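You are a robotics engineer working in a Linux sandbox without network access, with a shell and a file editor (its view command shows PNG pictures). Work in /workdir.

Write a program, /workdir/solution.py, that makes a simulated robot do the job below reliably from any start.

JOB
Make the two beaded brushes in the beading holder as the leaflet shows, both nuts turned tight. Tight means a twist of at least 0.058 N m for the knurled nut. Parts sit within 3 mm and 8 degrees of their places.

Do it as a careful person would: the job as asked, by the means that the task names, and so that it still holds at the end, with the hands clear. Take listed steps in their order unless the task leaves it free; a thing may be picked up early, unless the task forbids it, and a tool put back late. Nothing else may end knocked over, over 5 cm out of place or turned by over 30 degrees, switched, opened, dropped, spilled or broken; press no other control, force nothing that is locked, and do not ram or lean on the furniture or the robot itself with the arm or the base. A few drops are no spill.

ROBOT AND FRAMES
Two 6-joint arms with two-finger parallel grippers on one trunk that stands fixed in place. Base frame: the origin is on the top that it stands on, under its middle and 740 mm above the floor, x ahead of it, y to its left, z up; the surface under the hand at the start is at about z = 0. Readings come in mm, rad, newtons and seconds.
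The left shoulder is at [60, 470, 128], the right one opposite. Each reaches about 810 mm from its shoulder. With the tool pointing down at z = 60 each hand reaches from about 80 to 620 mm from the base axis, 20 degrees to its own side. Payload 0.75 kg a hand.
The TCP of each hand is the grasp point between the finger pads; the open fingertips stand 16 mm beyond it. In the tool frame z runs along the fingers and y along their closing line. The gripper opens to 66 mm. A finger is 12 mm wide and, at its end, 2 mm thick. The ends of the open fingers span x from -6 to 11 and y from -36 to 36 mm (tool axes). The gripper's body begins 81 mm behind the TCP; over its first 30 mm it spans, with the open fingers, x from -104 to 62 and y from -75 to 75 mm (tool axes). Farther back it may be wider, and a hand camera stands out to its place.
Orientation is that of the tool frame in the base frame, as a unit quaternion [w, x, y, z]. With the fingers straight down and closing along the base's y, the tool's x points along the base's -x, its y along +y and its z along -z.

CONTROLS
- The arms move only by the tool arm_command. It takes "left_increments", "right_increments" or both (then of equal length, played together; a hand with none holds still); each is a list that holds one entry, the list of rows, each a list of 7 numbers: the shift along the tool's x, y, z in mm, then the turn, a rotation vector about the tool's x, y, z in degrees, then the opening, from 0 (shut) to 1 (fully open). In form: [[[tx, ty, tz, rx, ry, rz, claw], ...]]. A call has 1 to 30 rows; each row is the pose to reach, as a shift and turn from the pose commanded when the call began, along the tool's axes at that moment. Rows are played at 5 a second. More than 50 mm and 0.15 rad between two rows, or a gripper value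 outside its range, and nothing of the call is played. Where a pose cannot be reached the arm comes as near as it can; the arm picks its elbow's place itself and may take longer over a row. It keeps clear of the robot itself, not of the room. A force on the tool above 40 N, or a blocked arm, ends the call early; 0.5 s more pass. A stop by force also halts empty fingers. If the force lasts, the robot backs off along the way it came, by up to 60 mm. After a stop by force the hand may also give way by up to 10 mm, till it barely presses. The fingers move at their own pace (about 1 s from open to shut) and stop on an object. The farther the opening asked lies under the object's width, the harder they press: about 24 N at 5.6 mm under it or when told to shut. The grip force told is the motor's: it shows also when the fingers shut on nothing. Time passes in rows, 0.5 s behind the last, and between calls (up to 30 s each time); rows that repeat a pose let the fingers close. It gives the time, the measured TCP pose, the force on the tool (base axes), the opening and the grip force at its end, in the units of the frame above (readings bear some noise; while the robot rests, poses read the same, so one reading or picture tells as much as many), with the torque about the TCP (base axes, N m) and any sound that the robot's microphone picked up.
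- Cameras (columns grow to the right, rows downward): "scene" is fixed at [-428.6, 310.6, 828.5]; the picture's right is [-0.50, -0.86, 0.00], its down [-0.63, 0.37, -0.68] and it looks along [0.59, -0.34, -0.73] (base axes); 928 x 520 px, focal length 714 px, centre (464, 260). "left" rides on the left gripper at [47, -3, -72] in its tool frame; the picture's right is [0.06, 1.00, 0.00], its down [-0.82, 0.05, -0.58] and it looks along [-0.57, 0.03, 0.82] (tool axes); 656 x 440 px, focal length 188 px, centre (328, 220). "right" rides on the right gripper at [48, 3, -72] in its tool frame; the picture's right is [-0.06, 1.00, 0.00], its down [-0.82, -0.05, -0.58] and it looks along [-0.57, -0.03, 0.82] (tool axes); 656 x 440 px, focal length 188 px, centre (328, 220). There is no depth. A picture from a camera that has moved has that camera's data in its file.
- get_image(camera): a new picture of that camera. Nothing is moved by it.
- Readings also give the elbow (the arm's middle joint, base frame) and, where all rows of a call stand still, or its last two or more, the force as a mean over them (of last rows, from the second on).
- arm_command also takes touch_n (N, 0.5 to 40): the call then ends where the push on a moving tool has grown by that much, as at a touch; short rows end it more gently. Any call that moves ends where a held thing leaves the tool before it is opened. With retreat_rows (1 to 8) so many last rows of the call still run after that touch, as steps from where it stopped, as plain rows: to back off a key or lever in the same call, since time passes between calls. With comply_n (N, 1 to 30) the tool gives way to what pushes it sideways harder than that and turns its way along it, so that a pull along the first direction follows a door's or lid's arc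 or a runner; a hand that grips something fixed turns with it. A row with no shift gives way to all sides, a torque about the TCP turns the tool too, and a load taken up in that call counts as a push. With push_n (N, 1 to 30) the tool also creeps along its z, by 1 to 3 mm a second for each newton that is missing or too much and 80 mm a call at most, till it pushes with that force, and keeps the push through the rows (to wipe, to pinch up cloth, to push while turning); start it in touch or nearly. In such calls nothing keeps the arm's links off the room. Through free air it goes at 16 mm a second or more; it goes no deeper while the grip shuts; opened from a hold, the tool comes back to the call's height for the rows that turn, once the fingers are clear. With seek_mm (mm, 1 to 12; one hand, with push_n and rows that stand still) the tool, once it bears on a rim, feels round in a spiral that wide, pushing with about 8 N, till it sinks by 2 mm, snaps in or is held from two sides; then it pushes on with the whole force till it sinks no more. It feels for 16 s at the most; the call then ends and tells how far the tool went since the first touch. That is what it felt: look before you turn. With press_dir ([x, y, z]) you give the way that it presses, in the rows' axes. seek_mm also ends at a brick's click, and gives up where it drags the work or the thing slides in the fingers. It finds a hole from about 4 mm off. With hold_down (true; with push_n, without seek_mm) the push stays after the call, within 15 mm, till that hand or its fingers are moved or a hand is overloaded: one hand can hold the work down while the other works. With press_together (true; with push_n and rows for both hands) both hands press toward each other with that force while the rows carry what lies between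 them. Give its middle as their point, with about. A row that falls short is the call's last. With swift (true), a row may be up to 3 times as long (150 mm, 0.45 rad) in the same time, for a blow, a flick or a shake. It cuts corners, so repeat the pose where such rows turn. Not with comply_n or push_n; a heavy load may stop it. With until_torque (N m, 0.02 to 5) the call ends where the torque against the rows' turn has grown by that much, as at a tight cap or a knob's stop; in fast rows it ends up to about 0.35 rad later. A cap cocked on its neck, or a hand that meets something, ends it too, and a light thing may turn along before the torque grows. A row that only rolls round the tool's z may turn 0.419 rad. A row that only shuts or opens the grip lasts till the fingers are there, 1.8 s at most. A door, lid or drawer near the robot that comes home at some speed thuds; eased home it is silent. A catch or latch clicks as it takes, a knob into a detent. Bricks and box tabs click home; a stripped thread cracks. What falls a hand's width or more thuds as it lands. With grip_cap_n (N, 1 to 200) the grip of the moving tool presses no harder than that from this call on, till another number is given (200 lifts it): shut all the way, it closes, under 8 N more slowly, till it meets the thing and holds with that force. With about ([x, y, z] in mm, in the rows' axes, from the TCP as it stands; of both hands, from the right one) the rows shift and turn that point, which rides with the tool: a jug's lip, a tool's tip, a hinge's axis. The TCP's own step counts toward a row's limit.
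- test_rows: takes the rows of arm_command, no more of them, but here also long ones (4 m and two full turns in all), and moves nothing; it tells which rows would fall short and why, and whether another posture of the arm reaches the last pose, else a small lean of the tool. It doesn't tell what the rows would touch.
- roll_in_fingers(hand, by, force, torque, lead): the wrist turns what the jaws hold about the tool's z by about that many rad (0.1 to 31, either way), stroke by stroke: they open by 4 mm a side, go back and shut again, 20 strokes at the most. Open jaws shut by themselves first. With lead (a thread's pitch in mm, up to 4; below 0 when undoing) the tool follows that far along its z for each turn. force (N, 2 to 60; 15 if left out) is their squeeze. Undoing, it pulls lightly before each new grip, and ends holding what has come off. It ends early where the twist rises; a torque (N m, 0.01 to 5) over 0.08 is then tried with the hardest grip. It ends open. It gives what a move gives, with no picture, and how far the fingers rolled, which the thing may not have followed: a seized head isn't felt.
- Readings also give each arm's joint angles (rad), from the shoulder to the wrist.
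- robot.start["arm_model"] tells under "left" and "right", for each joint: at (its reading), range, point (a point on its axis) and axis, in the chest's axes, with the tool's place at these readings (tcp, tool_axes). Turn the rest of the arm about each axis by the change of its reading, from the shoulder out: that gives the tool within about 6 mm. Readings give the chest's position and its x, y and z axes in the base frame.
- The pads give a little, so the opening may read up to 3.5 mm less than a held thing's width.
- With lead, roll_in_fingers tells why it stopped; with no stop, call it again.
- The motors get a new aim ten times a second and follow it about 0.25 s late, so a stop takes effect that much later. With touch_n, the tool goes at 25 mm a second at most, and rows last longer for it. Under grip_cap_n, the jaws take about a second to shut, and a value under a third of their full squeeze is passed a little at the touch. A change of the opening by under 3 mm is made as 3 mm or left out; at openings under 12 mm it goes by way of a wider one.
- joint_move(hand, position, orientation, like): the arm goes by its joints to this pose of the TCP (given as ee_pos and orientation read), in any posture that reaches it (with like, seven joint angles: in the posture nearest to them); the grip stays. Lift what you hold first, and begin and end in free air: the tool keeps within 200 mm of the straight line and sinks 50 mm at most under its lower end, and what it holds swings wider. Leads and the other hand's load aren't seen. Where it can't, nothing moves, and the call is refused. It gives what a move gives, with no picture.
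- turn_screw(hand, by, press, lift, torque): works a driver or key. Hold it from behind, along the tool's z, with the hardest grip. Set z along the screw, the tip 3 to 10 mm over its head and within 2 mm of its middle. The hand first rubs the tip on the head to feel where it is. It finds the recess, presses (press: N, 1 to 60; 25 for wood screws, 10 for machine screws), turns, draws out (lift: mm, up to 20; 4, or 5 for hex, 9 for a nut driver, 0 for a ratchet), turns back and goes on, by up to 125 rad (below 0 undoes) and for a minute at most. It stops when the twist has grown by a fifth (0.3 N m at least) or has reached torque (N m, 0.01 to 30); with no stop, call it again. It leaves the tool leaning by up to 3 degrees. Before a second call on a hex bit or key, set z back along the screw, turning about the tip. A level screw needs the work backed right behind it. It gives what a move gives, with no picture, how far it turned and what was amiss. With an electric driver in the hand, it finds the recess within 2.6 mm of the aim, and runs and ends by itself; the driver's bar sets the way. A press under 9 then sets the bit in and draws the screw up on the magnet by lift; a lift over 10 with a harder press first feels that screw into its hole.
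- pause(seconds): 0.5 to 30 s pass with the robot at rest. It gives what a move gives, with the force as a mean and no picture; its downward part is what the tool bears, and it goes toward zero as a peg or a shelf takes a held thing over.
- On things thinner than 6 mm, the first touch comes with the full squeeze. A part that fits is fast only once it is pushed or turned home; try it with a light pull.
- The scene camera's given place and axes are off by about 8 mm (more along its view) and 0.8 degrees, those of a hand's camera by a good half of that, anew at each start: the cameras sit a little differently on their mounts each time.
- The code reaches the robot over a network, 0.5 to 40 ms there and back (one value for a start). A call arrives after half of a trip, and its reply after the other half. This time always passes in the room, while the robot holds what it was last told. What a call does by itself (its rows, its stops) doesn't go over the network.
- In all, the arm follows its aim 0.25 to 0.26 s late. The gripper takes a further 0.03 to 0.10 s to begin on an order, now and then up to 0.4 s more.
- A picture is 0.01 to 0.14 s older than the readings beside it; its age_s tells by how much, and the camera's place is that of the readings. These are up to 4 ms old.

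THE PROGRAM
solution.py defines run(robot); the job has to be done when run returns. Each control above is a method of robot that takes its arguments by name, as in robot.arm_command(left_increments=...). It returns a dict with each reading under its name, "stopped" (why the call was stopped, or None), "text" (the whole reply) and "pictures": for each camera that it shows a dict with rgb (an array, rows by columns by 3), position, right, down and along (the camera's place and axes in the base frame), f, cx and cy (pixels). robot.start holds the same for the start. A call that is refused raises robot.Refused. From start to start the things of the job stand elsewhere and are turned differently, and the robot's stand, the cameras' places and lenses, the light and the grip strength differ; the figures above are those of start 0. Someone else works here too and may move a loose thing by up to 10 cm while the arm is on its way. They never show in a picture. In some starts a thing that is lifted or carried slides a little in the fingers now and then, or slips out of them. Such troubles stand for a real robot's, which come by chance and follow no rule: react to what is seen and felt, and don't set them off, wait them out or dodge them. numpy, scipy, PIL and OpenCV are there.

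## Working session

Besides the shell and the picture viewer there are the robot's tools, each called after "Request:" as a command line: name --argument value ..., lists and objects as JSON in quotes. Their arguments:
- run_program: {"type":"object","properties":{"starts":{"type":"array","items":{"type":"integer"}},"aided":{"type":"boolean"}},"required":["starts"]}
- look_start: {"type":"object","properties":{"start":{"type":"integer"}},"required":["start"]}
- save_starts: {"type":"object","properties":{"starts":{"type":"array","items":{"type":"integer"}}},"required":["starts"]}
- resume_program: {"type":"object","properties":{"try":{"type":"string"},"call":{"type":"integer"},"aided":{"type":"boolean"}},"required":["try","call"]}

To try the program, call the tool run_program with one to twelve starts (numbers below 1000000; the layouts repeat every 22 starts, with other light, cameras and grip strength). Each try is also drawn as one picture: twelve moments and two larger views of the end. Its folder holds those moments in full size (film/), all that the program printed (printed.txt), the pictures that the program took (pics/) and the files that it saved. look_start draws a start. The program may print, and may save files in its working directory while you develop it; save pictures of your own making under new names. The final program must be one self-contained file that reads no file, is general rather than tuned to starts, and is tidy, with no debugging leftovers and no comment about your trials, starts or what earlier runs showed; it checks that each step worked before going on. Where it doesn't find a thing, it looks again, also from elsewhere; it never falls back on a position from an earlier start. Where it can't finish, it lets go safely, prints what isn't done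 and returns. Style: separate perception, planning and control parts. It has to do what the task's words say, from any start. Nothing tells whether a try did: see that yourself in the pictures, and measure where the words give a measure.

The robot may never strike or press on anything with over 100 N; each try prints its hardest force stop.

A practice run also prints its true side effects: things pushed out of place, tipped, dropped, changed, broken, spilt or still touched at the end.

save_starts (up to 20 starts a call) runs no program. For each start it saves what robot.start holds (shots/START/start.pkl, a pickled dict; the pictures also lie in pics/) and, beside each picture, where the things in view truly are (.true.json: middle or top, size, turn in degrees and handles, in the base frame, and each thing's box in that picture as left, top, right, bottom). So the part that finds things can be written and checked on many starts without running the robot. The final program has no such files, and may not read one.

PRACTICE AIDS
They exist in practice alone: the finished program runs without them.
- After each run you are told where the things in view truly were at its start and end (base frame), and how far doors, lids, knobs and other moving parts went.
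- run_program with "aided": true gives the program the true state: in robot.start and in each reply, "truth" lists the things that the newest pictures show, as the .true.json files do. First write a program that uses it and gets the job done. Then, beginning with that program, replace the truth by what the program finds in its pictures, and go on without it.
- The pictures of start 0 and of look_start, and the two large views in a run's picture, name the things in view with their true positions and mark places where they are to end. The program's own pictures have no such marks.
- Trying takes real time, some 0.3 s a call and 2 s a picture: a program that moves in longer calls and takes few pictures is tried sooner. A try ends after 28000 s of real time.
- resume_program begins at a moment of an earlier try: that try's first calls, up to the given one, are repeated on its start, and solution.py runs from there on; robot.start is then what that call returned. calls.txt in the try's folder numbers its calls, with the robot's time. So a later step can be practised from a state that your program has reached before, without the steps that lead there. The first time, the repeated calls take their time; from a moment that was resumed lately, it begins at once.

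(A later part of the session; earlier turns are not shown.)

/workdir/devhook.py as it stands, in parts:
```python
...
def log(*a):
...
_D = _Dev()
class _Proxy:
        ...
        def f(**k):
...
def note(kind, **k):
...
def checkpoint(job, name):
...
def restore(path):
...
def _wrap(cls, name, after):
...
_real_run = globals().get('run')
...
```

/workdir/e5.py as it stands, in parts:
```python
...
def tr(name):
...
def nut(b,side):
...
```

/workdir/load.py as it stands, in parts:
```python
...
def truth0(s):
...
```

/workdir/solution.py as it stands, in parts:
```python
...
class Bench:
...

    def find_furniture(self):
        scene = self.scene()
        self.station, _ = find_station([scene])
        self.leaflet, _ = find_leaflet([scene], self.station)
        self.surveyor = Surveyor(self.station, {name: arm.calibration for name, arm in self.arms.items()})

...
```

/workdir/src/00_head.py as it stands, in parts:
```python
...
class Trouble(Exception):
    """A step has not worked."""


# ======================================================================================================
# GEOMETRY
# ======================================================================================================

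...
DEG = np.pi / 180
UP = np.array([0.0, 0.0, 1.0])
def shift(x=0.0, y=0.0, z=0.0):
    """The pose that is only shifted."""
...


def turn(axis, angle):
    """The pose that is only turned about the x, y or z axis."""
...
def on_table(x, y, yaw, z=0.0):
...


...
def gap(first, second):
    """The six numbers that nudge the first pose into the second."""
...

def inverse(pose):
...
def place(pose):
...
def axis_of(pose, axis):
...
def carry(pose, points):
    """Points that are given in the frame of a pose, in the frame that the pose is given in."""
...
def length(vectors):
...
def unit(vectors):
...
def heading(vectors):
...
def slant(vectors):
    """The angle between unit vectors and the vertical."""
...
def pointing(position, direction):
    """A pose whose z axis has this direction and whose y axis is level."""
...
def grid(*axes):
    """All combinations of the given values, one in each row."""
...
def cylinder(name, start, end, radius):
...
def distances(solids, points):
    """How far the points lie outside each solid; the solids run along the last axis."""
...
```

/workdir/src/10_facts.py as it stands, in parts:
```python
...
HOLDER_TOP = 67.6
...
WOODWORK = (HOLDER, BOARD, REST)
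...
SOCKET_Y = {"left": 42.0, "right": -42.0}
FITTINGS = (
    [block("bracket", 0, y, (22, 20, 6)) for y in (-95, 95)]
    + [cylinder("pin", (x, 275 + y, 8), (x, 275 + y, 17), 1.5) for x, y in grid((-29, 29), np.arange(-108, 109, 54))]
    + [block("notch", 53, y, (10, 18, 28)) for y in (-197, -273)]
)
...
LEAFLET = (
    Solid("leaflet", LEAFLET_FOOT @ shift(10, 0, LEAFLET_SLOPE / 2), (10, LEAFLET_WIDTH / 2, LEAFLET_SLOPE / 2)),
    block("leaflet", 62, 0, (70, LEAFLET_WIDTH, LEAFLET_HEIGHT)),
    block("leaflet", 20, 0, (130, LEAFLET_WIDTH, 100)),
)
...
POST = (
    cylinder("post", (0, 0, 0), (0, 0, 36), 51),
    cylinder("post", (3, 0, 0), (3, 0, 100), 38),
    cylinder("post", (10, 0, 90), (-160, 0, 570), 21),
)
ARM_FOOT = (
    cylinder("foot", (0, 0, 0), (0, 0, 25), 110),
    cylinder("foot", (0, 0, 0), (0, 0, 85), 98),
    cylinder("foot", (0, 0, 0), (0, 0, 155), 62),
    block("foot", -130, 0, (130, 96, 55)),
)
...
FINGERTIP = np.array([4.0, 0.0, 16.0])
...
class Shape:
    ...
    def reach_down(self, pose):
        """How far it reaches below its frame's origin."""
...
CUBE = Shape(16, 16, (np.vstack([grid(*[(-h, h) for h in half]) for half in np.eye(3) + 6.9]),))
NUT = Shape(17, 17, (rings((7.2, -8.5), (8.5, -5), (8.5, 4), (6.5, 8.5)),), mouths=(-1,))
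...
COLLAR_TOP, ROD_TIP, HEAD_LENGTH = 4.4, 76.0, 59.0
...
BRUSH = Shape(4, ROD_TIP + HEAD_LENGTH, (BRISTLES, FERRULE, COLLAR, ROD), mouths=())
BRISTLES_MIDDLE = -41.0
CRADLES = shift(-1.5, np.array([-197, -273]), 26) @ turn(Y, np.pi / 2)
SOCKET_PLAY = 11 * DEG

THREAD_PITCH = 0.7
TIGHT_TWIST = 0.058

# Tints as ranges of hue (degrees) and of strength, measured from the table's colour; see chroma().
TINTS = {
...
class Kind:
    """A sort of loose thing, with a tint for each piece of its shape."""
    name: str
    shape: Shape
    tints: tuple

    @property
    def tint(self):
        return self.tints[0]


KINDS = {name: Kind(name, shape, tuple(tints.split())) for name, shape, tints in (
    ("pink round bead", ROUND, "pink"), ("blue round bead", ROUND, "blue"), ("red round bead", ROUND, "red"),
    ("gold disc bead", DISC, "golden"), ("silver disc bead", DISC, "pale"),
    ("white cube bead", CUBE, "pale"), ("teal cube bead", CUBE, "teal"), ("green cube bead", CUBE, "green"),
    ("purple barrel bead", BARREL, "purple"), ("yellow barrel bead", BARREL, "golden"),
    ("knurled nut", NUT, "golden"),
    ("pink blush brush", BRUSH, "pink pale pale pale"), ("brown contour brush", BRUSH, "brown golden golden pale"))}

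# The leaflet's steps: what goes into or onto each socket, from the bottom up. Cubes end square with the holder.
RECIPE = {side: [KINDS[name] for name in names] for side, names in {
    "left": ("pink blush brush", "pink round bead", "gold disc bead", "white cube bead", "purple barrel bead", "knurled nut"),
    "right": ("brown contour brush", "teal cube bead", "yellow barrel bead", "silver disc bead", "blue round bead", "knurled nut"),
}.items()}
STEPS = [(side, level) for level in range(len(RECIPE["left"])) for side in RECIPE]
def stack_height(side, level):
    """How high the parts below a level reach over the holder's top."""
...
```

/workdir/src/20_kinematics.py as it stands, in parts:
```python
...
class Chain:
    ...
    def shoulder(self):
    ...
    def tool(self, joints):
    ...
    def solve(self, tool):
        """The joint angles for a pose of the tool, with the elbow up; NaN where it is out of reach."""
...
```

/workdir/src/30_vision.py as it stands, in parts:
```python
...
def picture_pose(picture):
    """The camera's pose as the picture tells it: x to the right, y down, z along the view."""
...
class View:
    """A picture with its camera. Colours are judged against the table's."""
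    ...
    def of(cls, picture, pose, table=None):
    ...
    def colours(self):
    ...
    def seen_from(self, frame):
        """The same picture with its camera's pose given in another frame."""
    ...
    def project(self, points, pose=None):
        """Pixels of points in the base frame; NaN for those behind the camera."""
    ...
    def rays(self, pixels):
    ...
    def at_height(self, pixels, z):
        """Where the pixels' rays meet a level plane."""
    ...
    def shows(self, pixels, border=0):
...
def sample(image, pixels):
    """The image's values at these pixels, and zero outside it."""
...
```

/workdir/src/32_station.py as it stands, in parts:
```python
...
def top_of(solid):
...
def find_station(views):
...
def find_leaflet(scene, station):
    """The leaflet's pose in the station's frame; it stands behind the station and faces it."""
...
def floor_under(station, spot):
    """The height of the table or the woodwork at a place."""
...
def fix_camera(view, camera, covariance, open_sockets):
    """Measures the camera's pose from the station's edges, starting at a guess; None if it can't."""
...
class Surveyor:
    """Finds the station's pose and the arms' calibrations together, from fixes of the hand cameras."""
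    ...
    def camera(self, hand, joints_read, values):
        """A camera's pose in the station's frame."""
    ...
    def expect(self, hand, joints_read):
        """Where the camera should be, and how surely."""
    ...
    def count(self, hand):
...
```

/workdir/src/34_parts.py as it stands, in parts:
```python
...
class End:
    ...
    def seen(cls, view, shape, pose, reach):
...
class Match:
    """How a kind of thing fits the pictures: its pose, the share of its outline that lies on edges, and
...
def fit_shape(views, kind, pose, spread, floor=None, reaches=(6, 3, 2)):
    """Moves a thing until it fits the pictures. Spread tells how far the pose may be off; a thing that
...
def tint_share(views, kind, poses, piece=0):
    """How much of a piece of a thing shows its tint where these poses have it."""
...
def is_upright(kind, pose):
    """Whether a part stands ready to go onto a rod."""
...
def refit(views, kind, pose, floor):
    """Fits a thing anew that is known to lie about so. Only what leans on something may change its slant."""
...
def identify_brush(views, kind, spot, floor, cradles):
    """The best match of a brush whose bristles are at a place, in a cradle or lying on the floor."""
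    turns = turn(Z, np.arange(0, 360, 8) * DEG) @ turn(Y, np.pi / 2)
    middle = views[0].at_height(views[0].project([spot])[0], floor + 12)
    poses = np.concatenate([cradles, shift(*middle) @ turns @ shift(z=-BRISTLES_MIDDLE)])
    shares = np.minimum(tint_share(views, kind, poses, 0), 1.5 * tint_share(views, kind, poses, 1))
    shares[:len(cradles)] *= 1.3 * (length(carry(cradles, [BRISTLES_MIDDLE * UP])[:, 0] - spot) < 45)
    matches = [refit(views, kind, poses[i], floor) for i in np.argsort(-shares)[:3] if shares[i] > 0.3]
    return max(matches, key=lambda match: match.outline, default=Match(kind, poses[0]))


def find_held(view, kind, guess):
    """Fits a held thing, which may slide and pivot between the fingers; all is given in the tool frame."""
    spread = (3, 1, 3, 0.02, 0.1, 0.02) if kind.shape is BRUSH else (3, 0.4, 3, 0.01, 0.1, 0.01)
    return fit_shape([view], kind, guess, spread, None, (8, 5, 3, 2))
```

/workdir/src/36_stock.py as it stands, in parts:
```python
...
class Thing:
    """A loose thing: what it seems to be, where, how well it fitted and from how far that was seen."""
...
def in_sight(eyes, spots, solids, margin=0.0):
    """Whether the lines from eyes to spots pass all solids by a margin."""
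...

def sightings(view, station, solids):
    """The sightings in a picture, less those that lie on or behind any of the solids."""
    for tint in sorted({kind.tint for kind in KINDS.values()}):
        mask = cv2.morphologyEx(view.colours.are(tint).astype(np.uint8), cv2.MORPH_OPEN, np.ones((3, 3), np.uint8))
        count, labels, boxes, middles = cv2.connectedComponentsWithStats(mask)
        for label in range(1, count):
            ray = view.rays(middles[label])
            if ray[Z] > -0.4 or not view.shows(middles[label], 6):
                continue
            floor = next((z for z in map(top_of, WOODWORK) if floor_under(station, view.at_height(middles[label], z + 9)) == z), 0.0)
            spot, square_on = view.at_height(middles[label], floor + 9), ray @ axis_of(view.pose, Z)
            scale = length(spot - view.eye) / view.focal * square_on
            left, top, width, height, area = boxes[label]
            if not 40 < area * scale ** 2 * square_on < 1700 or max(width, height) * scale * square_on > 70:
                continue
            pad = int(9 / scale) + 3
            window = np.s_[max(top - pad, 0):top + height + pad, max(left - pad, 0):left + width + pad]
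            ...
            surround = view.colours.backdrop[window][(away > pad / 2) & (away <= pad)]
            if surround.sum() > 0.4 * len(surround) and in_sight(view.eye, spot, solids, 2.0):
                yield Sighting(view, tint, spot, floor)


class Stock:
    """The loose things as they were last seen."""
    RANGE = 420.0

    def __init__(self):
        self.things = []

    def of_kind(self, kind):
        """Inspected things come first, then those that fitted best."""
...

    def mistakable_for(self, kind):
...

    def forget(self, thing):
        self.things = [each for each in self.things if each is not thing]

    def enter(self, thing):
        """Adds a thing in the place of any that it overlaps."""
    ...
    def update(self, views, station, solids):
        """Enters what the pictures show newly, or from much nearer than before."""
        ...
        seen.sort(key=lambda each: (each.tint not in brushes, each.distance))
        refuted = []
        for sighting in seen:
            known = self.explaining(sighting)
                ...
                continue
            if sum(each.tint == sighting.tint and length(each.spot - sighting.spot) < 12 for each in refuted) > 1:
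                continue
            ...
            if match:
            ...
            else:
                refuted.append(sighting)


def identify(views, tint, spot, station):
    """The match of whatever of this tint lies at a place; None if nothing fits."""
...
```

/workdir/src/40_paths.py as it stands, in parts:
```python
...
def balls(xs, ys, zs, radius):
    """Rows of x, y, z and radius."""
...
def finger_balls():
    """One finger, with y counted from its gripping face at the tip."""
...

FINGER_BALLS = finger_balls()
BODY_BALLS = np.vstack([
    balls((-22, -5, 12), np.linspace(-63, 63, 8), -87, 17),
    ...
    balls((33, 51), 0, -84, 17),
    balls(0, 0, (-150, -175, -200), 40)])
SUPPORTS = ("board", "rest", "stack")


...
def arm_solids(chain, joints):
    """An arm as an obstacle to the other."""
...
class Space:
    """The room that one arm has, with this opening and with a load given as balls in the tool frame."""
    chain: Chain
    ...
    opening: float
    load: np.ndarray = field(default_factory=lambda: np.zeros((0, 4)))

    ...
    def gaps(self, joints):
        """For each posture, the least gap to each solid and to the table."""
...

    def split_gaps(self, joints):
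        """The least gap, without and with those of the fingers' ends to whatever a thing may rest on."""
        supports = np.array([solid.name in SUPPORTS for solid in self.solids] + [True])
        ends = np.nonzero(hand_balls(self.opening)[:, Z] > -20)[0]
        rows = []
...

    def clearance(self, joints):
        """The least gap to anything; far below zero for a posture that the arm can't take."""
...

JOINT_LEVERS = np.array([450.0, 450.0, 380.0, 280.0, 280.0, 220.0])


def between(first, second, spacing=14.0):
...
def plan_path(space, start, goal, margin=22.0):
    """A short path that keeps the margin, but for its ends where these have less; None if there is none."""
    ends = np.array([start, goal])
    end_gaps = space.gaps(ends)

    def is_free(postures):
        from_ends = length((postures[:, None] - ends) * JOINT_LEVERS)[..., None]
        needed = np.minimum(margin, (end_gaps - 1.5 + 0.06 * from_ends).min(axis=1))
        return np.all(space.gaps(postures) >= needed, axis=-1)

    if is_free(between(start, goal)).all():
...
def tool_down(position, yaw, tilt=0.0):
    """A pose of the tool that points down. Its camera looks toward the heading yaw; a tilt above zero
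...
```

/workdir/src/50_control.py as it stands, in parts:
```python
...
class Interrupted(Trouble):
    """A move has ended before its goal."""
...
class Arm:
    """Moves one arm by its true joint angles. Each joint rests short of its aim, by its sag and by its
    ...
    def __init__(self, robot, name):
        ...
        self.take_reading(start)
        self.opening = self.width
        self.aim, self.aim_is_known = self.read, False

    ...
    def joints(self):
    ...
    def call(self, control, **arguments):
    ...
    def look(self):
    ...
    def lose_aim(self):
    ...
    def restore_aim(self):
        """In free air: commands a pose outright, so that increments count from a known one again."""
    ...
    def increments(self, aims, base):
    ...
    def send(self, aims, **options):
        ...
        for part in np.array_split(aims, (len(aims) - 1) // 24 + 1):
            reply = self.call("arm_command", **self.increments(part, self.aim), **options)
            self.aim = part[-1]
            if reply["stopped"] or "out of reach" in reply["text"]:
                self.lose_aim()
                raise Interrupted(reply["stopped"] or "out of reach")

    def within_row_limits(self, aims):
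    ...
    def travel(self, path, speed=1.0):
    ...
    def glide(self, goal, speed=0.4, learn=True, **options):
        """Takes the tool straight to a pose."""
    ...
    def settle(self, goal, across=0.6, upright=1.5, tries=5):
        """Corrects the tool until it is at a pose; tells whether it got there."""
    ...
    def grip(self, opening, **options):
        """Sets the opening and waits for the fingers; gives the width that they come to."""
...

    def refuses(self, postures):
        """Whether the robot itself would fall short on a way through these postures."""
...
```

```bash
cd /workdir && cat > src/38_layout.py <<'E'
# ======================================================================================================
# PERCEPTION: all that is known of the table
# ======================================================================================================

@dataclass
class Layout:
    """The station's pose, the leaflet's pose in the station's frame, the arms' shoulders, the loose things,
    and how many parts each socket has got."""
    station: np.ndarray
    leaflet: np.ndarray
    shoulders: list
    stock: Stock = field(default_factory=Stock)
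    levels: dict = field(default_factory=lambda: dict.fromkeys(RECIPE, 0))

    def seat(self, side, level):
        return self.station @ seat(side, level)

    def floor(self, spot):
        return floor_under(self.station, spot)

    def furniture(self):
        feet = [solid.moved(shift(*shoulder[:2])) for shoulder in self.shoulders for solid in ARM_FOOT]
        station = [*WOODWORK, *FITTINGS, *(solid.moved(self.leaflet) for solid in LEAFLET)]
        return [solid.moved(self.station) for solid in station] + list(POST) + feet

    def stacks(self):
        """What stands in the sockets; a rod is named after its side."""
        solids = []
        for side, level in self.levels.items():
            if level:
                solids += [cylinder("stack", (0, SOCKET_Y[side], HOLDER_TOP), (0, SOCKET_Y[side], HOLDER_TOP + height), radius)
                           for height, radius in ((COLLAR_TOP, 13.5), (stack_height(side, level), 11))]
                solids.append(cylinder(side, (0, SOCKET_Y[side], HOLDER_TOP), (0, SOCKET_Y[side], HOLDER_TOP + ROD_TIP), 2))
        return [solid.moved(self.station) for solid in solids]

    def screens(self):
        """The fixed things that hide what lies behind them."""
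        return [solid for solid in self.furniture() if solid.name != "pin"] + self.stacks()

    def solids(self, *but):
        """All obstacles, but for some loose things or the rods of some sides."""
        loose = [solid for thing in self.stock.things if thing not in but for solid in thing.solids]
        return self.furniture() + [solid for solid in self.stacks() if solid.name not in but] + loose


class Coverage:
    """Which places on the table the hands' cameras have shown from near by."""
    RANGE = 300.0

    def __init__(self, layout):
        cells = grid(np.arange(-140, 481, 20), np.arange(-620, 621, 20), 9)
        cells[:, Z] += [layout.floor(cell) for cell in cells]
        self.cells = cells[distances(layout.screens(), cells).min(axis=1) > 7]
        self.seen = np.zeros(len(self.cells), bool)

    def add(self, view, screens):
        pixels = view.project(self.cells)
        shown = view.shows(pixels, 12) & (length(self.cells - view.eye) < self.RANGE) & (view.rays(pixels)[:, Z] < -0.5)
        shown &= sample(view.colours.black, pixels) < 0.5
        shown[shown] = in_sight(view.eye, self.cells[shown], screens, 4.0)
        self.seen |= shown

    def mark(self, spot, radius, seen):
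        self.seen[length((self.cells - spot)[:, :2]) <= radius] = seen

    def next_spot(self, around, radius):
        """The unseen place near a spot that has most unseen ones round it; None if there is none."""
        apart = length((self.cells - around)[:, :2])
        wanted = ~self.seen & (apart < radius)
        if not wanted.any():
            return None
        cells, weights = self.cells[wanted], np.exp(-apart[wanted] / 110)
        return cells[np.argmax(np.exp(-0.5 * (length(cells[:, None] - cells) / 60) ** 2) @ weights)]
E
python - <<'E'
import re
p='/workdir/src/40_paths.py'; s=open(p).read()
s=s.replace('''    balls(0, 0, (-150, -175, -200), 40)])
SUPPORTS = ("board", "rest", "stack")
''','''    balls(0, 0, (-150, -175, -200), 40)])
''')
s=s.replace('''    def split_gaps(self, joints):
        """The least gap, without and with those of the fingers' ends to whatever a thing may rest on."""
        supports = np.array([solid.name in SUPPORTS for solid in self.solids] + [True])
''','''    def split_gaps(self, joints, floor):
        """The least gap, without and with those of the fingers' ends to whatever lies no higher than a
        floor. In the former the fingers' ends, which are placed finely, count as farther off."""
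        supports = np.array([top_of(solid) < floor + 0.5 for solid in self.solids] + [True])
''')
s=s.replace('''    end_gaps = space.gaps(ends)

    def is_free(postures):
        from_ends = length((postures[:, None] - ends) * JOINT_LEVERS)[..., None]
        needed = np.minimum(margin, (end_gaps - 1.5 + 0.06 * from_ends).min(axis=1))
''','''    end_gaps = space.gaps(ends)
    margins = np.r_[np.full(len(space.solids), margin), margin + UNSEEN_HEIGHT]

    def is_free(postures):
        from_ends = length((postures[:, None] - ends) * JOINT_LEVERS)[..., None]
        needed = np.minimum(margins, (end_gaps - 1.5 + 0.06 * from_ends).min(axis=1))
''')
s=s.replace('''JOINT_LEVERS = np.array([450.0, 450.0, 380.0, 280.0, 280.0, 220.0])
''','''JOINT_LEVERS = np.array([450.0, 450.0, 380.0, 280.0, 280.0, 220.0])
UNSEEN_HEIGHT = 20.0
''')
s=s.replace('''    """A short path that keeps the margin, but for its ends where these have less; None if there is none."""''','''    """A short path that keeps the margin, also over unseen things on the table, but for its ends where
    these have less; None if there is none."""''')
open(p,'w').write(s)
E
cat > src/42_grasps.py <<'E'
# ======================================================================================================
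# PLANNING: grasps
# ======================================================================================================

HOVER = 42.0
FINGER_ROOM = 14.0
RELEASE_ROOM = 9.0


def load_balls(shape, held):
    """A held thing as balls in the tool frame."""
    if shape is BRUSH:
        own = np.vstack([balls(0, (-5, 5), np.arange(-52, 0, 11), 8), balls(0, 0, np.arange(10, ROD_TIP, 9), 3)])
    else:
        own = balls(0, 0, 0, min(shape.width, shape.height) / 2)
    return np.c_[carry(held, own[:, :3]), own[:, 3]]


def spins(shape):
    """Turns about its own axis that leave a shape as it is."""
    return turn(Z, np.arange(0, 360, {CUBE: 90, BRUSH: 180}.get(shape, 15)) * DEG)


def equivalents(shape, pose):
    """All frames that describe a thing as it lies."""
    if shape not in (CUBE, BRUSH) and abs(pose[Z, Z]) < 0.99:
        pose = pointing(place(pose), axis_of(pose, Z))
    frames = pose @ spins(shape)
    return np.concatenate([frames, frames @ turn(Y, np.pi)]) if len(shape.mouths) == 2 else frames


@dataclass
class Grasps:
    """Ways to take a thing: frames on it, and poses of such a frame in the tool frame, each with a cost."""
    frames: np.ndarray
    frame_costs: np.ndarray
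    holds: list


def part_hold(half_height, tilt, along=FINGERTIP[X]):
    """The pose of an upright part in the tool frame, with the fingertips clear of what it stands on."""
    past_middle = min(6.0, (half_height - 1.8 - 5 * abs(np.sin(tilt))) / np.cos(tilt))
    return shift(along, 0, FINGERTIP[Z] - max(past_middle, 1.5)) @ turn(Y, tilt - np.pi)


def exact_grasps(shape, pose, for_screwing=False):
    """Grasps in which the fingers lie along the thing, so that it can be turned over or fitted. A brush is
    held by its rod, best with the camera on the side of its head."""
    if shape is BRUSH:
        holds = [(shift(FINGERTIP[X], 0, 9) @ turn(Y, tilt * DEG - np.pi) @ shift(z=-height),
                  abs(abs(tilt) - 48) / 4 + (height - 20) / 7 + 8 * (tilt < 0))
                 for tilt in (-62, -55, -48, -41, -34, 34, 41, 48, 55, 62) for height in (20, 27)]
    elif for_screwing:
        holds = [(part_hold(shape.height / 2, 0.0, along=0.0), 0.0)]
    else:
        holds = [(part_hold(shape.height / 2, tilt * DEG), abs(tilt) / 2.5)
                 for tilt in (0, 6, -6, 12, -12, 22, -22, 32, -32, 41, -41, 49, -49)]
    frames = equivalents(shape, pose)
    return Grasps(frames, np.zeros(len(frames)), holds)


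def rough_grasps(shape, pose):
    """Grasps from any side, which only serve to fetch a part out of a cramped place."""
    frames = shift(*place(pose)) @ turn(Z, np.arange(0, 360, 7.5) * DEG)
    spans = np.ptp(carry(inverse(frames) @ pose, shape.corners)[..., Y], axis=-1)
    holds = [(shift(z=FINGERTIP[Z]) @ turn(X, roll * DEG) @ shift(z=-FINGERTIP[Z] - abs(roll) / 5)
              @ shift(z=abs(roll) / 2.5) @ part_hold(shape.reach_down(pose), tilt * DEG), 8 + abs(tilt) / 5 + abs(roll))
             for tilt in (0, 5, -5, 10, -10, 17, -17, 25, -25, 35, -35, 45, -45) for roll in (0, 10, -10)]
    return Grasps(frames, 2.5 * (spans - spans.min()), holds)


def crowding(space, tools, floor, lifts):
    """A cost for each pose of the tool that is reached straight from above, through the given heights
    over it: infinite where something is in the way, and small where there is room all round."""
    postures = space.chain.solve(shift(z=np.array(lifts)[:, None]) @ tools)
    ease = space.chain.ease(postures).min(axis=0)
    possible = (ease > 0) & (axis_of(tools, Z)[:, Z] < -0.42) & (np.abs(axis_of(tools, Y)[:, Z]) < 0.2)
    possible &= np.ptp(np.nan_to_num(postures), axis=0).max(axis=-1) < 1.2
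    costs = np.full(len(tools), np.inf)
    if possible.any():
        body, tips = (gaps.min(axis=0) for gaps in space.split_gaps(postures[:, possible], floor))
        costs[possible] = np.where((body > 2.5) & (tips > 0), 0, np.inf) + np.maximum(22 - body, 0) ** 2 / 9
    return costs + 25 * np.maximum(0.3 - ease, 0) + 40 * np.maximum(np.abs(axis_of(tools, Y)[:, Z]) - 0.03, 0)


def take_costs(space, takes, floor):
    return crowding(space, takes, floor, (0, 14, HOVER))


@dataclass
class Target:
    """Where a thing is to go: its possible poses, the height that it then rests on, how far above that
    the straight way down begins, and the side whose socket it is, if any."""
    poses: np.ndarray
    floor: float
    descent: float
    side: str = None

    def puts(self, space, held):
        """The tool's poses on setting it down, with their costs."""
        tools = self.poses @ inverse(held)
        return tools, crowding(space, tools, self.floor, np.linspace(0, self.descent, 4))


@dataclass
class Transfer:
    """A way to move a thing: the hand, the thing's pose in the tool frame, the tool's poses on taking it
    and on setting it down, and the target."""
    hand: str
    held: np.ndarray
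    take: np.ndarray
    put: np.ndarray
    target: Target
    cost: float


def wrist_turn(chain, first, second):
    """The cost of turning the last joint between poses of the tool."""
    return 0.6 * np.abs(np.nan_to_num(chain.solve(first)[..., 5] - chain.solve(second)[..., 5]))


def plan_transfers(hand, taking, putting, pose, floor, grasps, target):
    """Transfers of a thing, one for each way of taking it, cheapest first. Taking and putting are the
    arm's spaces then; the target's poses are those of the grasps' frames."""
    takes = [grasps.frames @ inverse(held) for held, _ in grasps.holds]
    costs = [cost + grasps.frame_costs + take_costs(taking, tools, floor) for (_, cost), tools in zip(grasps.holds, takes)]
    transfers = []
    for k in np.argsort([each.min() for each in costs]):
        if np.isinf(costs[k].min()) or costs[k].min() > min((each.cost for each in transfers), default=np.inf) + 12:
            break
        puts, put_costs = target.puts(putting, grasps.holds[k][0])
        totals = costs[k][:, None] + put_costs + wrist_turn(taking.chain, takes[k][:, None], puts)
        for frame, take, row in zip(grasps.frames, takes[k], totals):
            if np.isfinite(row.min()):
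                own = replace(target, poses=target.poses @ inverse(frame) @ pose)
                transfers.append(Transfer(hand, inverse(take) @ pose, take, puts[np.argmin(row)], own, row.min()))
    return sorted(transfers, key=lambda transfer: transfer.cost)
E
cat > src/44_planner.py <<'E'
# ======================================================================================================
# PLANNING: where to look from, and which move to make
# ======================================================================================================

SIGHT_ORIGIN, SIGHT_LINE = np.array([47.0, 0.0, -72.0]), np.array([-0.163, 0.0, 0.987])
SIGHT_TURNS = grid(np.arange(0, 360, 20), np.arange(-40, 41, 10)) * DEG
EASY, RELAY, SHUNNED = 30.0, 25.0, 60.0


def parking(chain):
    """The posture in which an arm waits, out of the other's way."""
    return chain.solve(tool_down(chain.shoulder * (1, 1, 0) + (220, -20 * np.sign(chain.shoulder[Y]), 230), 0.0))


class Planner:
    """Plans for one arm at a time, with the other one parked."""

    def __init__(self, layout, chains):
        self.layout, self.chains = layout, chains
        self.shunned = []

    def space(self, hand, opening, *but):
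        other = next(chain for name, chain in self.chains.items() if name != hand)
        return Space(self.chains[hand], self.layout.solids(*but) + arm_solids(other, parking(other)), opening)

    def viewpoints(self, hand, opening, spot, distance, wanted_slant, earlier):
        """Postures that show a spot clear of the fingers, with costs; earlier eyes are to be avoided."""
        ranges = distance * np.array([1.0, 1.25, 1.6])[:, None]
        tools = (tool_down(spot, *SIGHT_TURNS.T)[:, None] @ shift(*-(SIGHT_ORIGIN + SIGHT_LINE * ranges).T)).reshape(-1, 4, 4)
        postures = self.chains[hand].solve(tools)
        eyes = carry(tools, [SIGHT_ORIGIN])[:, 0]
        usable = self.chains[hand].ease(postures) > 0.05
        usable[usable] = in_sight(eyes[usable], spot, self.layout.screens(), 4.0)
        postures, eyes = postures[usable], eyes[usable]
        if not usable.any():
            return postures, np.zeros(0)
        room, lines = self.space(hand, opening).clearance(postures), unit(eyes - spot)
        costs = (np.abs(slant(lines) - wanted_slant) / DEG + 70 * (length(eyes - spot) / distance - 1)
                 + 1.5 * np.maximum(32 - room, 0) + 25 * ~in_sight(eyes, spot + 14 * lines, self.layout.screens(), 12.0))
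        for eye in earlier:
            costs += 1.2 * np.maximum(60 - np.arccos(np.clip(lines @ unit(eye - spot), -1, 1)) / DEG, 0)
        return postures[room > 14], costs[room > 14]

    def transfers(self, thing, grasps, target):
        """Transfers by either arm, cheapest first."""
        width, found = thing.kind.shape.width, []
        for hand in self.chains:
            taking = self.space(hand, width + FINGER_ROOM, thing)
            putting = self.space(hand, width + RELEASE_ROOM, thing, target.side)
            found += plan_transfers(hand, taking, putting, thing.pose, self.layout.floor(thing.middle), grasps, target)
        for transfer, take in itertools.product(found, self.shunned):
            apart = gap(take, transfer.take)
            transfer.cost += SHUNNED * (length(apart[:3]) < 20 and length(apart[3:]) < 20 * DEG)
        return sorted(found, key=lambda transfer: transfer.cost)

    def direct(self, thing, side, level):
        """Transfers that bring a thing to its seat."""
        shape = thing.kind.shape
        if shape is BRUSH:
            floor, descent = HOLDER_TOP + COLLAR_TOP, HEAD_LENGTH + 20
        elif is_upright(thing.kind, thing.pose):
            floor, descent = HOLDER_TOP + stack_height(side, level), ROD_TIP - stack_height(side, level) + 20
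        else:
            return []
        target = Target(self.layout.seat(side, level) @ spins(shape), floor, descent, side)
        return self.transfers(thing, exact_grasps(shape, thing.pose, shape is NUT), target)

    def staging_spots(self, thing, near, cells, count=7):
        """Places among these cells on the bare table that have room all round, best first."""
        cells = cells[cells[:, Z] < 10] * (1, 1, 0)
        low, high = (distances(self.layout.solids(thing), cells + z * UP).min(axis=1) for z in (10, 110))
        needed = 85 if thing.kind.shape is BRUSH else 40
        costs = (0.12 * length(cells - near) + 0.05 * length(cells - thing.middle)
                 + 0.6 * np.maximum(needed + 25 - low, 0) + 0.5 * np.maximum(115 - high, 0))
        costs[(low < needed) | (length(cells - thing.middle) < 30)] = np.inf
        spots = []
        while len(spots) < count and np.isfinite(costs.min()):
            spots.append(cells[np.argmin(costs)])
            costs[length(cells - spots[-1]) < 65] = np.inf
        return spots

    def stagings(self, thing, spot):
        """Transfers to a spot on the table, in groups by their use: those that stand a part upright, those
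        that lay a part down that stands on its head, and those that leave a thing as it is."""
        shape, yaws = thing.kind.shape, turn(Z, np.arange(0, 360, 15) * DEG)

        def resting(turns):
            return Target(shape.resting(turns, spot[X], spot[Y], 0.0), 0.0, HOVER)

        grasps = exact_grasps(shape, thing.pose)
        if shape is BRUSH:
            yield 0.0, self.transfers(thing, grasps, resting(yaws @ BRUSH_LYING))
            return
        yield 0.0, self.transfers(thing, grasps, resting(yaws))
        if thing.pose[Z, Z] < -0.9 and shape is NUT:
            yield RELAY, self.transfers(thing, grasps, resting(np.concatenate([yaws @ turn(Y, k * np.pi / 2) for k in (1, -1)])))
        target = Target(shift(*spot[:2], shape.reach_down(thing.pose)) @ yaws, 0.0, HOVER)
        yield 0.0 if is_upright(thing.kind, thing.pose) else 2 * RELAY, self.transfers(thing, rough_grasps(shape, thing.pose), target)

    def relays(self, thing, side, level, cells):
        """Transfers to a place on the table from which a thing goes on more easily, cheapest first."""
        found = []
        for spot in self.staging_spots(thing, place(self.layout.seat(side, level)), cells):
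            for extra, transfers in self.stagings(thing, spot):
                if transfers:
                    extra += RELAY + self.onward_cost(thing, transfers[0].put @ transfers[0].held, side, level)
                    found += [replace(transfer, cost=transfer.cost + extra) for transfer in transfers[:4]]
                    if transfers[0].cost < EASY:
                        break
            if any(transfer.cost < RELAY + EASY for transfer in found):
                break
        return sorted(found, key=lambda transfer: transfer.cost)

    def onward_cost(self, thing, pose, side, level):
        """What it would cost to bring a thing from this pose to its seat."""
        if thing.kind.shape is not BRUSH and not is_upright(thing.kind, pose):
            return EASY
        moved = replace(thing, pose=pose)
        layout = replace(self.layout, stock=Stock([each for each in self.layout.stock.things if each is not thing]))
        return min([each.cost for each in Planner(layout, self.chains).direct(moved, side, level)], default=10 * EASY)

    def moves(self, thing, side, level, cells):
        """The next moves that a thing could make on its way to its seat, best first."""
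        found = self.direct(thing, side, level)
        if not found or found[0].cost > RELAY + EASY / 2:
            found += self.relays(thing, side, level, cells)
        return sorted(found, key=lambda transfer: transfer.cost)

    def is_hemmed_in(self, thing):
        """Whether a part will be hard to take once the brushes stand in the holder."""
        planner = Planner(replace(self.layout, levels=dict.fromkeys(RECIPE, 1)), self.chains)
        grasps, floor = exact_grasps(thing.kind.shape, thing.pose), self.layout.floor(thing.middle)

        def least_cost(source):
            spaces = [source.space(hand, thing.kind.shape.width + FINGER_ROOM, thing) for hand in self.chains]
            return min(cost + take_costs(space, grasps.frames @ inverse(held), floor).min()
                       for space in spaces for held, cost in grasps.holds)

        later = least_cost(planner)
        return later > EASY and not later < least_cost(self) + 5
E
```

```text
(no output)
```

```bash
cd /workdir && python - <<'E'
p='/workdir/src/42_grasps.py'; s=open(p).read()
a=s.index('def part_hold'); b=s.index('def exact_grasps')
s=s[:a]+'''def part_hold(half_height, tilt, roll=0.0, along=FINGERTIP[X]):
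    """The pose of an upright part in the tool frame, with the fingertips clear of what it stands on."""
    past_middle = (half_height - 1.8 - 5 * abs(np.sin(tilt)) - 16 * abs(np.sin(roll))) / np.cos(tilt)
    return shift(along, 0, FINGERTIP[Z] - np.clip(past_middle, 1.5, 6)) @ turn(X, roll) @ turn(Y, tilt - np.pi)


'''+s[b:]
a=s.index('    holds = [(shift(z=FINGERTIP[Z]) @ turn(X'); b=s.index('             for tilt in (0, 5, -5')
s=s[:a]+'''    holds = [(part_hold(shape.reach_down(pose), tilt * DEG, roll * DEG), 8 + abs(tilt) / 5 + abs(roll) / 2)
'''+s[b:]
open(p,'w').write(s)
p='/workdir/src/10_facts.py'; s=open(p).read()
s=s.replace('''BRISTLES_MIDDLE = -41.0
''','''BRISTLES_MIDDLE = -41.0
BRUSH_LYING = turn(Y, 83 * DEG)
''')
open(p,'w').write(s)
p='/workdir/src/36_stock.py'; s=open(p).read()
s=s.replace('''class Stock:
    """The loose things as they were last seen."""
    RANGE = 420.0

    def __init__(self):
        self.things = []
''','''@dataclass
class Stock:
    """The loose things as they were last seen."""
    things: list = field(default_factory=list)
    RANGE = 420.0
''')
s=s.replace('''            if surround.sum() > 0.4 * len(surround) and in_sight(view.eye, spot, solids, 2.0):
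''','''            foot = view.at_height(middles[label], floor + 3)
            if surround.sum() > 0.4 * len(surround) and in_sight(view.eye, foot, solids, 2.0):
''')
open(p,'w').write(s)
p='/workdir/src/34_parts.py'; s=open(p).read()
s=s.replace('''    if shape is BRUSH:
        level = length(axis_of(pose, Z)[:2]) * 0.04 + 0.01
        return fit_shape(views, kind, pose, (5, 5, 2, level, level, 0.1), None, (8, 5, 3, 2))
''','''    if shape is BRUSH:
        return fit_shape(views, kind, pose, (5, 5, 0.3, 0.004, 0.004, 0.1), None, (8, 5, 3, 2))
''')
s=s.replace('''    turns = turn(Z, np.arange(0, 360, 8) * DEG) @ turn(Y, np.pi / 2)
    middle = views[0].at_height(views[0].project([spot])[0], floor + 12)
    poses = np.concatenate([cradles, shift(*middle) @ turns @ shift(z=-BRISTLES_MIDDLE)])
''','''    turns = turn(Z, np.arange(0, 360, 8) * DEG) @ BRUSH_LYING
    ferrules = spot - BRISTLES_MIDDLE * axis_of(turns, Z)
    poses = np.concatenate([cradles, BRUSH.resting(turns, ferrules[:, X], ferrules[:, Y], floor)])
''')
s=s.replace('''    matches = [refit(views, kind, poses[i], floor) for i in np.argsort(-shares)[:3] if shares[i] > 0.3]
    return max(matches, key=lambda match: match.outline, default=Match(kind, poses[0]))
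''','''    matches = {i: refit(views, kind, poses[i], floor) for i in np.argsort(-shares)[:3] if shares[i] > 0.3}
    best = max(matches, key=lambda i: matches[i].outline + 0.15 * (i < len(cradles)), default=None)
    return matches.get(best, Match(kind, poses[0]))
''')
open(p,'w').write(s)
p='/workdir/src/50_control.py'; s=open(p).read()
s=s.replace('''            reply = self.call("arm_command", **self.increments(part, self.aim), **options)
            self.aim = part[-1]
            if reply["stopped"] or "out of reach" in reply["text"]:
                self.lose_aim()
                raise Interrupted(reply["stopped"] or "out of reach")
''','''            self.play(part, **options)

    def play(self, aims, **options):
        reply = self.call("arm_command", **self.increments(aims, self.aim), **options)
        self.aim = aims[-1]
        if reply["stopped"] or "out of reach" in reply["text"]:
            self.lose_aim()
            raise Interrupted(reply["stopped"] or "out of reach")
''')
s=s.replace('''    def refuses(self, postures):''','''    @property
    def wrist(self):
        """The last joint's angle, counted clockwise as seen along the fingers."""
        return self.chain.mirror * self.read[5]

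    def roll(self, angle, per_row=0.4, **options):
        """Turns the last joint alone, clockwise as seen along the fingers."""
        spin = np.zeros(6)
        spin[5] = self.chain.mirror * angle
        aims = np.linspace(self.aim, self.aim + spin, int(abs(angle) / per_row) + 2)[1:]
        self.way = np.where(spin == 0, self.way, np.sign(spin)).astype(int)
        self.play(aims, **options)

    def twist(self):
        """The torque that the tool meets against a clockwise turn, with the wrist's friction in it."""
        return -np.dot(self.reply[f"{self.name}_moment"], axis_of(self.tool, Z))

    def refuses(self, postures):''')
open(p,'w').write(s)
E
cat > src/60_bench.py <<'E'
# ======================================================================================================
# JOB: getting about and getting to know the table
# ======================================================================================================

# Along the station toward the arm, the TCP's height, the yaw from the arm's own heading, and the tilt.
CALIBRATION_VIEWS = [(along, height, yaw * DEG, tilt * DEG) for along, height, yaw, tilt in (
    (230, 210, 0, -10), (230, 150, 70, -15), (150, 160, 140, -10), (60, 170, 70, 5), (30, 180, 0, -5),
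    (170, 130, 0, 25), (130, 150, -70, 10), (120, 170, -130, -10), (150, 150, 0, -30), (260, 80, 0, 0))]
VIEW_SHIFTS = np.array(sorted(grid((0, -30, 30, -60, 60), (0, -40, 40), (0, 30, 60, 100)), key=length))


class Bench:
    """The two arms and the layout. One arm moves at a time, while the other is parked."""

    def __init__(self, robot):
        self.robot = robot
        self.arms = {name: Arm(robot, name) for name in ("left", "right")}
        self.layout = self.planner = None

    def other(self, arm):
        return next(each for each in self.arms.values() if each is not arm)

    def space(self, arm):
        other = self.other(arm)
        solids = self.layout.solids() + arm_solids(other.chain, other.joints)
        return Space(arm.chain, solids, max(arm.opening, arm.width), arm.load)

    def drive(self, arm, posture):
        path = plan_path(self.space(arm), arm.joints, posture) if np.isfinite(posture).all() else None
        if path is None:
            raise Interrupted(f"the {arm.name} arm finds no way")
        arm.travel(path, 0.8 if len(arm.load) else 1.0)

    def is_parked(self, arm):
        return length((arm.joints - parking(arm.chain)) * JOINT_LEVERS) < 60

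    def park(self, arm):
        if not self.is_parked(arm):
            self.drive(arm, parking(arm.chain))

    def go(self, arm, posture):
        self.park(self.other(arm))
        self.drive(arm, posture)

    def find_furniture(self):
        """Sets up the layout from the scene camera; tells whether the picture bore it out well."""
        picture = self.robot.get_image(camera="scene")["pictures"]["scene"]
        scene = View.of(picture, picture_pose(picture))
        station, station_support = find_station([scene])
        leaflet, _ = find_leaflet(scene, station)
        self.layout = Layout(station, leaflet, [arm.chain.shoulder for arm in self.arms.values()])
        self.planner = Planner(self.layout, {name: arm.chain for name, arm in self.arms.items()})
        return station_support > 0.55

    def survey(self):
        """Finds the station and calibrates the arms on it; gives the pictures taken meanwhile."""
        if not self.find_furniture():
            for arm in self.arms.values():
                self.park(arm)
            if not self.find_furniture():
                raise Trouble("the holder can't be found")
        surveyor = Surveyor(self.layout.station, {name: arm.calibration for name, arm in self.arms.items()})
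        shots = [(arm, *shot) for arm in self.arms.values() for shot in self.calibrate(arm, surveyor)]
        for arm, joints_read, view in shots:
            view.pose = arm.calibration.camera(joints_read)
        return [view for _, _, view in shots]

    def calibrate(self, arm, surveyor):
        """Looks at the station from several postures and yields the joints' readings with the pictures."""
        side = np.sign(carry(inverse(self.layout.station), [arm.chain.shoulder])[0, Y])
        self.park(self.other(arm))
        for extra_height in (0, 40):
            for along, height, yaw, tilt in CALIBRATION_VIEWS:
                middle = carry(self.layout.station, [(0, side * along, height + extra_height)])[0]
                yaw = heading(middle - arm.chain.shoulder) + np.sign(arm.chain.shoulder[Y]) * yaw
                postures = arm.chain.solve(tool_down(middle + VIEW_SHIFTS, yaw, tilt))
                roomy = self.space(arm).clearance(postures) > 40
                if not roomy.any():
                    continue
                try:
                    self.drive(arm, postures[np.argmax(roomy)])
                except Interrupted:
                    continue
                view = arm.look()
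                fix = fix_camera(view, *surveyor.expect(arm.name, arm.read), True)
                if fix:
                    surveyor.add(arm.name, arm.read, fix)
                    self.layout.station = surveyor.station()
                yield arm.read, view
            if surveyor.count(arm.name) >= 7:
                return
        raise Trouble(f"the {arm.name} camera can't make out the holder")
E
cat > src/62_finder.py <<'E'
# ======================================================================================================
# JOB: looking for things
# ======================================================================================================

class Finder:
    """Keeps the stock up to date with the hands' cameras."""
    CLOSE, WIDE = 140.0, 200.0

    def __init__(self, bench, views):
        self.bench, self.layout, self.stock = bench, bench.layout, bench.layout.stock
        self.coverage = Coverage(self.layout)
        self.focus = place(self.layout.station)
        self.take_in(views)

    def take_in(self, views):
        screens = self.layout.screens()
        self.stock.update(views, self.layout.station, screens)
        for view in views:
            self.coverage.add(view, screens)

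    def look_at(self, spot, distance, wanted_slant, earlier=()):
        """A picture of a spot from another side than the earlier views; None if no arm can take one."""
        options = []
        for name, arm in self.bench.arms.items():
            postures, costs = self.bench.planner.viewpoints(
                name, arm.opening, spot, distance, wanted_slant, [view.eye for view in earlier])
            costs = costs + length((postures - arm.joints) * JOINT_LEVERS) / 60 + length(spot - arm.chain.shoulder) / 12
            options += [(cost, arm, posture) for cost, posture in zip(costs, postures)]
        for _, arm, posture in sorted(options, key=lambda option: option[0])[:12:4]:
            try:
                self.bench.go(arm, posture)
            except Interrupted:
                continue
            return arm.look()
        return None

    def inspect(self, thing):
        """Looks closely at what lies where a thing was seen, and enters that in its place."""
        tint, spot, views, showing, match = thing.kind.tint, thing.mark, [], [], None
        for wanted_slant in np.array((20, 35, 35)) * DEG:
            view = self.look_at(spot, self.CLOSE * (1.25 if thing.kind.shape is BRUSH else 1), wanted_slant, views)
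            if view is None:
                break
            views.append(view)
            spot, is_shown = spot_of(view, tint, spot, self.layout.station, self.layout.screens())
            if is_shown:
                showing.append(view)
                match = identify(showing, tint, spot, self.layout.station)
            if is_certain(match, len(showing)) or (not showing and len(views) == 2):
                break
        self.stock.forget(thing)
        if match:
            self.stock.enter(Thing(match.kind, match.pose, match.score, self.CLOSE, inspected=True))
        else:
            self.stock.refuted.append((tint, spot))
        self.take_in(views)
        return self.stock.at(match.pose) if match else None

    def search(self, radius=np.inf):
        """Takes one look at the unseen part of the table round the focus; tells whether any was left."""
        spot = self.coverage.next_spot(self.focus, radius)
        if spot is not None:
            view = self.look_at(spot, self.WIDE, 15 * DEG)
            self.take_in([view] if view else [])
            self.coverage.mark(spot, 25 if view else 60, True)
        return spot is not None

    def miss(self, spot):
        """Takes note that a thing has gone from a place, so that the search begins anew there."""
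        self.focus = spot
        self.coverage.mark(spot, np.inf, False)
        self.stock.refuted.clear()

    def locate(self, kind):
        """A thing of this kind, just inspected."""
        for _ in range(2):
            for _ in range(70):
                candidates = self.stock.of_kind(kind) or self.stock.mistakable_for(kind)
                if candidates:
                    thing = self.inspect(candidates[0])
                    if thing and thing.kind is kind:
                        return thing
                    if thing is None and candidates[0].inspected:
                        self.miss(candidates[0].middle)
                elif not self.search():
                    break
            self.miss(self.focus)
            for thing in self.stock.things:
                thing.inspected = False
        raise Missing(f"no {kind.name} can be found")

    def mounted(self, side, level, view=None):
        """The match of the part that belongs at this seat, if it is there; a picture at hand is tried first."""
        kind, pose, views = RECIPE[side][level], self.layout.seat(side, level), []
        for _ in range(3):
            view = view or self.look_at(place(pose) + (0, 0, kind.shape.height / 2 if level else COLLAR_TOP) + 6 * UP, 170, 30 * DEG, views)
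            if view is None:
                break
            match = find_mounted(view, kind, pose)
            if match:
                return match
            views, view = views + [view], None
        return None
E
cat > src/64_handling.py <<'E'
# ======================================================================================================
# JOB: handling one thing
# ======================================================================================================

class Lost(Trouble):
    """A thing isn't where it was, or has left the fingers."""


PROBE_OFFSETS = [(0, 0)] + [(radius * np.cos(angle), radius * np.sin(angle)) for radius, angles in (
    (2.5, (0, 180, 90, 270)), (5, (0, 180, 45, 225, 135, 315))) for angle in np.array(angles) * DEG]


class Handling:
    """Takes a thing with one arm and brings it to a target."""

    def __init__(self, bench, finder, thing, transfer):
        self.bench, self.finder, self.layout = bench, finder, bench.layout
        self.thing, self.kind, self.shape = thing, thing.kind, thing.kind.shape
        self.arm, self.held, self.target = bench.arms[transfer.hand], transfer.held, transfer.target
        self.width = self.origin = None

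    # ---- taking

    def take(self):
        arm, opening = self.arm, self.shape.width + FINGER_ROOM
        arm.opening = opening + 8
        self.bench.go(arm, arm.chain.solve(shift(z=HOVER) @ self.thing.pose @ inverse(self.held)))
        pose = self.confirm()
        take = pose @ inverse(self.held)
        space = self.bench.planner.space(arm.name, opening, self.thing)
        if np.isinf(take_costs(space, take[None], self.layout.floor(place(pose))))[0] or arm.refuses(arm.chain.solve(take[None])):
            raise Interrupted("the way down isn't free")
        arm.opening = opening
        arm.glide(shift(z=12) @ take)
        arm.settle(shift(z=12) @ take, 1.2, 3.0, tries=2)
        arm.glide(take, 0.2)
        if not arm.settle(take, 1.0, 1.0, tries=3) and length(arm.miss(take)) > 3:
            raise Interrupted("the fingers don't get down beside it")
        self.held, self.origin = as_gripped(self.held, inverse(arm.tool) @ pose), pose
        self.layout.stock.forget(self.thing)
        self.width = arm.grip(0.0)
        if not max(self.shape.width - 8, 1) < self.width < self.shape.width + 8:
            raise Lost(f"the fingers have missed the {self.kind.name}")
        arm.load = load_balls(self.shape, self.held)
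        arm.look()
        arm.glide(shift(z=HOVER) @ take)
        self.check()

    def confirm(self):
        """The thing's pose as the last look before the grasp shows it."""
        view, thing = self.arm.look(), self.thing
        match = find_again(view, thing.kind, thing.pose, self.layout.floor(thing.middle))
        if match is None:
            self.layout.stock.forget(thing)
        self.finder.take_in([view])
        if match is None:
            raise Lost(f"the {thing.kind.name} isn't where it was")
        thing.pose = match.pose
        return match.pose

    @property
    def is_holding(self):
        return self.width is not None and self.arm.opening == 0 and self.arm.width > 0.45 * self.width > 0.4

    def check(self):
        """Makes sure that the thing is still held, and follows it where it has slid."""
        if not self.is_holding:
            raise Lost(f"the {self.kind.name} has slipped out of the fingers")
        self.held = find_held(self.arm.look().seen_from(self.arm.tool), self.kind, self.held)
        self.arm.load = load_balls(self.shape, self.held)

    # ---- bringing

    def best_put(self, wrist=None):
        """The tool's pose at the target for the thing as it is held, with the wrist near an angle."""
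        arm = self.arm
        space = self.bench.planner.space(arm.name, self.shape.width + RELEASE_ROOM, self.target.side)
        puts, costs = self.target.puts(space, self.held)
        turns = np.abs(np.nan_to_num(arm.chain.mirror * arm.chain.solve(puts)[:, 5]) - (arm.wrist if wrist is None else wrist))
        if np.isinf(costs.min()):
            raise Trouble(f"the {self.kind.name} lies badly in the fingers")
        return puts[np.argmin(costs + turns * (1.5 if wrist is None else 40))]

    def bring(self, wrist=None):
        """Carries the thing to the top of the straight way down and gives the tool's pose at its end."""
        for _ in range(4):
            put, held = self.best_put(wrist), self.held
            self.bench.go(self.arm, self.arm.chain.solve(shift(z=self.target.descent) @ put))
            self.check()
            if length(gap(held, self.held)[3:]) < 5 * DEG:
                return put @ held @ inverse(self.held)
        raise Trouble(f"the {self.kind.name} keeps sliding in the fingers")

    def let_go(self, put):
        """Opens the fingers and draws them straight up."""
        self.arm.grip(self.width + RELEASE_ROOM + (8 if self.shape is BRUSH else 1))
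        self.arm.load = NO_LOAD
        self.arm.glide(shift(z=self.target.descent + 5) @ put, 0.5)

    def set_down(self):
        put = self.bring()
        self.arm.glide(shift(z=8) @ put)
        self.arm.glide(shift(z=0.3) @ put, 0.15, learn=False)
        if not self.is_holding:
            raise Lost(f"the {self.kind.name} has slipped out of the fingers")
        self.let_go(put)
        self.layout.stock.enter(Thing(self.kind, put @ self.held, 1.0, Finder.CLOSE, inspected=True))

    def feel_in(self, put, mouth, depth, least):
        """Lowers the thing by a depth past the height at which it meets the socket or the rod, at one
        place after another, till it sinks in by the least depth. Gives the put that is in line."""
        arm, forward = self.arm, turn(Z, heading(np.cross(axis_of(put, Y), UP)))
        for number, offset in enumerate(PROBE_OFFSETS):
            held = self.held
            if number:
                arm.glide(shift(z=mouth + 7) @ aim, 0.2, learn=False)
                self.check()
                put = put @ held @ inverse(self.held)
            aim = shift(*place(forward @ shift(*offset))) @ put
            arm.glide(shift(z=mouth + 6) @ aim, 0.2)
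            arm.settle(shift(z=mouth + 6) @ aim)
            arm.glide(shift(z=mouth - depth) @ aim, 0.1, learn=False)
            if not self.is_holding:
                raise Lost(f"the {self.kind.name} has slipped out of the fingers")
            if depth + arm.miss(shift(z=mouth - depth) @ aim)[Z] > least:
                return aim
        arm.glide(shift(z=self.target.descent) @ put, 0.3, learn=False)
        raise Trouble(f"the {self.kind.name} doesn't go in")

    def slide_home(self, put, speed=0.25):
        self.arm.glide(put, speed, learn=False)
        if self.arm.miss(put)[Z] < -7:
            self.arm.glide(shift(z=self.target.descent) @ put, 0.3, learn=False)
            raise Trouble(f"the {self.kind.name} sticks on its way down")
        self.let_go(put)

    def mount(self, side, level):
        """Puts a brush into its socket, slides a bead down its rod, or starts a nut on it."""
        if self.shape is BRUSH:
            self.slide_home(shift(z=-0.5) @ self.feel_in(self.bring(), HEAD_LENGTH, 22, 15))
            return
        tip = ROD_TIP - stack_height(side, level)
        if self.shape is not NUT:
            self.slide_home(shift(z=0.5) @ self.feel_in(self.bring(), tip, 9, 5))
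            return
        put = self.bring(wrist=-STROKE / 2)
        if slant(-axis_of(put, Z)) > 4 * DEG or length(place(self.held)[:2]) > 2.5:
            raise Trouble("the nut lies askew in the fingers")
        put = self.feel_in(put, tip, 7, 3.2)
        self.arm.roll(STROKE / 2 - self.arm.wrist, 0.25)
        self.let_go(shift(z=tip - 5) @ self.arm.chain.tool(np.r_[self.arm.chain.solve(put)[:5], self.arm.joints[5]]))

    # ---- after a trouble

    def back_off(self):
        """Raises the hand, and puts the thing down in a free place if it is still held."""
        arm = self.arm
        if not self.is_holding:
            arm.load = NO_LOAD
            arm.grip(max(arm.opening, self.shape.width + RELEASE_ROOM))
        self.bench.rise(arm)
        if self.is_holding:
            self.target = self.bench.planner.refuge(arm.name, self.kind, self.held, arm.tool, self.finder.coverage.shown)
            self.set_down()
E
cat > src/66_nut.py <<'E'
# ======================================================================================================
# JOB: turning what is on a rod
# ======================================================================================================

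STROKE = 5.5


class Screwing:
    """Runs a nut down its rod stroke by stroke and tightens it."""
    AIMED_TWIST = 1.8 * TIGHT_TWIST
    FINE_STEP = 0.08

    def __init__(self, bench, side, level):
        self.bench = bench
        self.arm, self.centre = bench.planner.screwing_arm(side, level)
        self.arm = bench.arms[self.arm]

    def tool_at(self, wrist):
        """The upright tool round the nut, with the wrist at an angle."""
        posture = self.arm.chain.solve(self.centre)
        posture[5] = self.arm.chain.mirror * wrist
        return self.arm.chain.tool(posture)

    def regrip(self, wrist):
        arm = self.arm
        arm.grip(NUT.width + RELEASE_ROOM + 2)
        arm.restore_aim()
        arm.roll(wrist - arm.wrist)
        arm.settle(self.tool_at(wrist), 0.7, 1.2)
        if not NUT.width - 4 < arm.grip(0.0) < NUT.width + 2:
            raise Trouble("the fingers don't find the nut")

    def friction(self):
        """The twist that the wrist reads when it turns freely."""
        readings = []
        for _ in range(8):
            self.arm.roll(self.FINE_STEP)
            readings.append(self.arm.twist())
        return np.mean(readings[1:])

    def run_down(self):
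        """One stroke; tells whether it met resistance."""
        self.regrip(-STROKE / 2)
        try:
            self.arm.roll(STROKE, 0.25, until_torque=0.04)
        except Interrupted:
            return True
        return False

    def tighten(self, friction):
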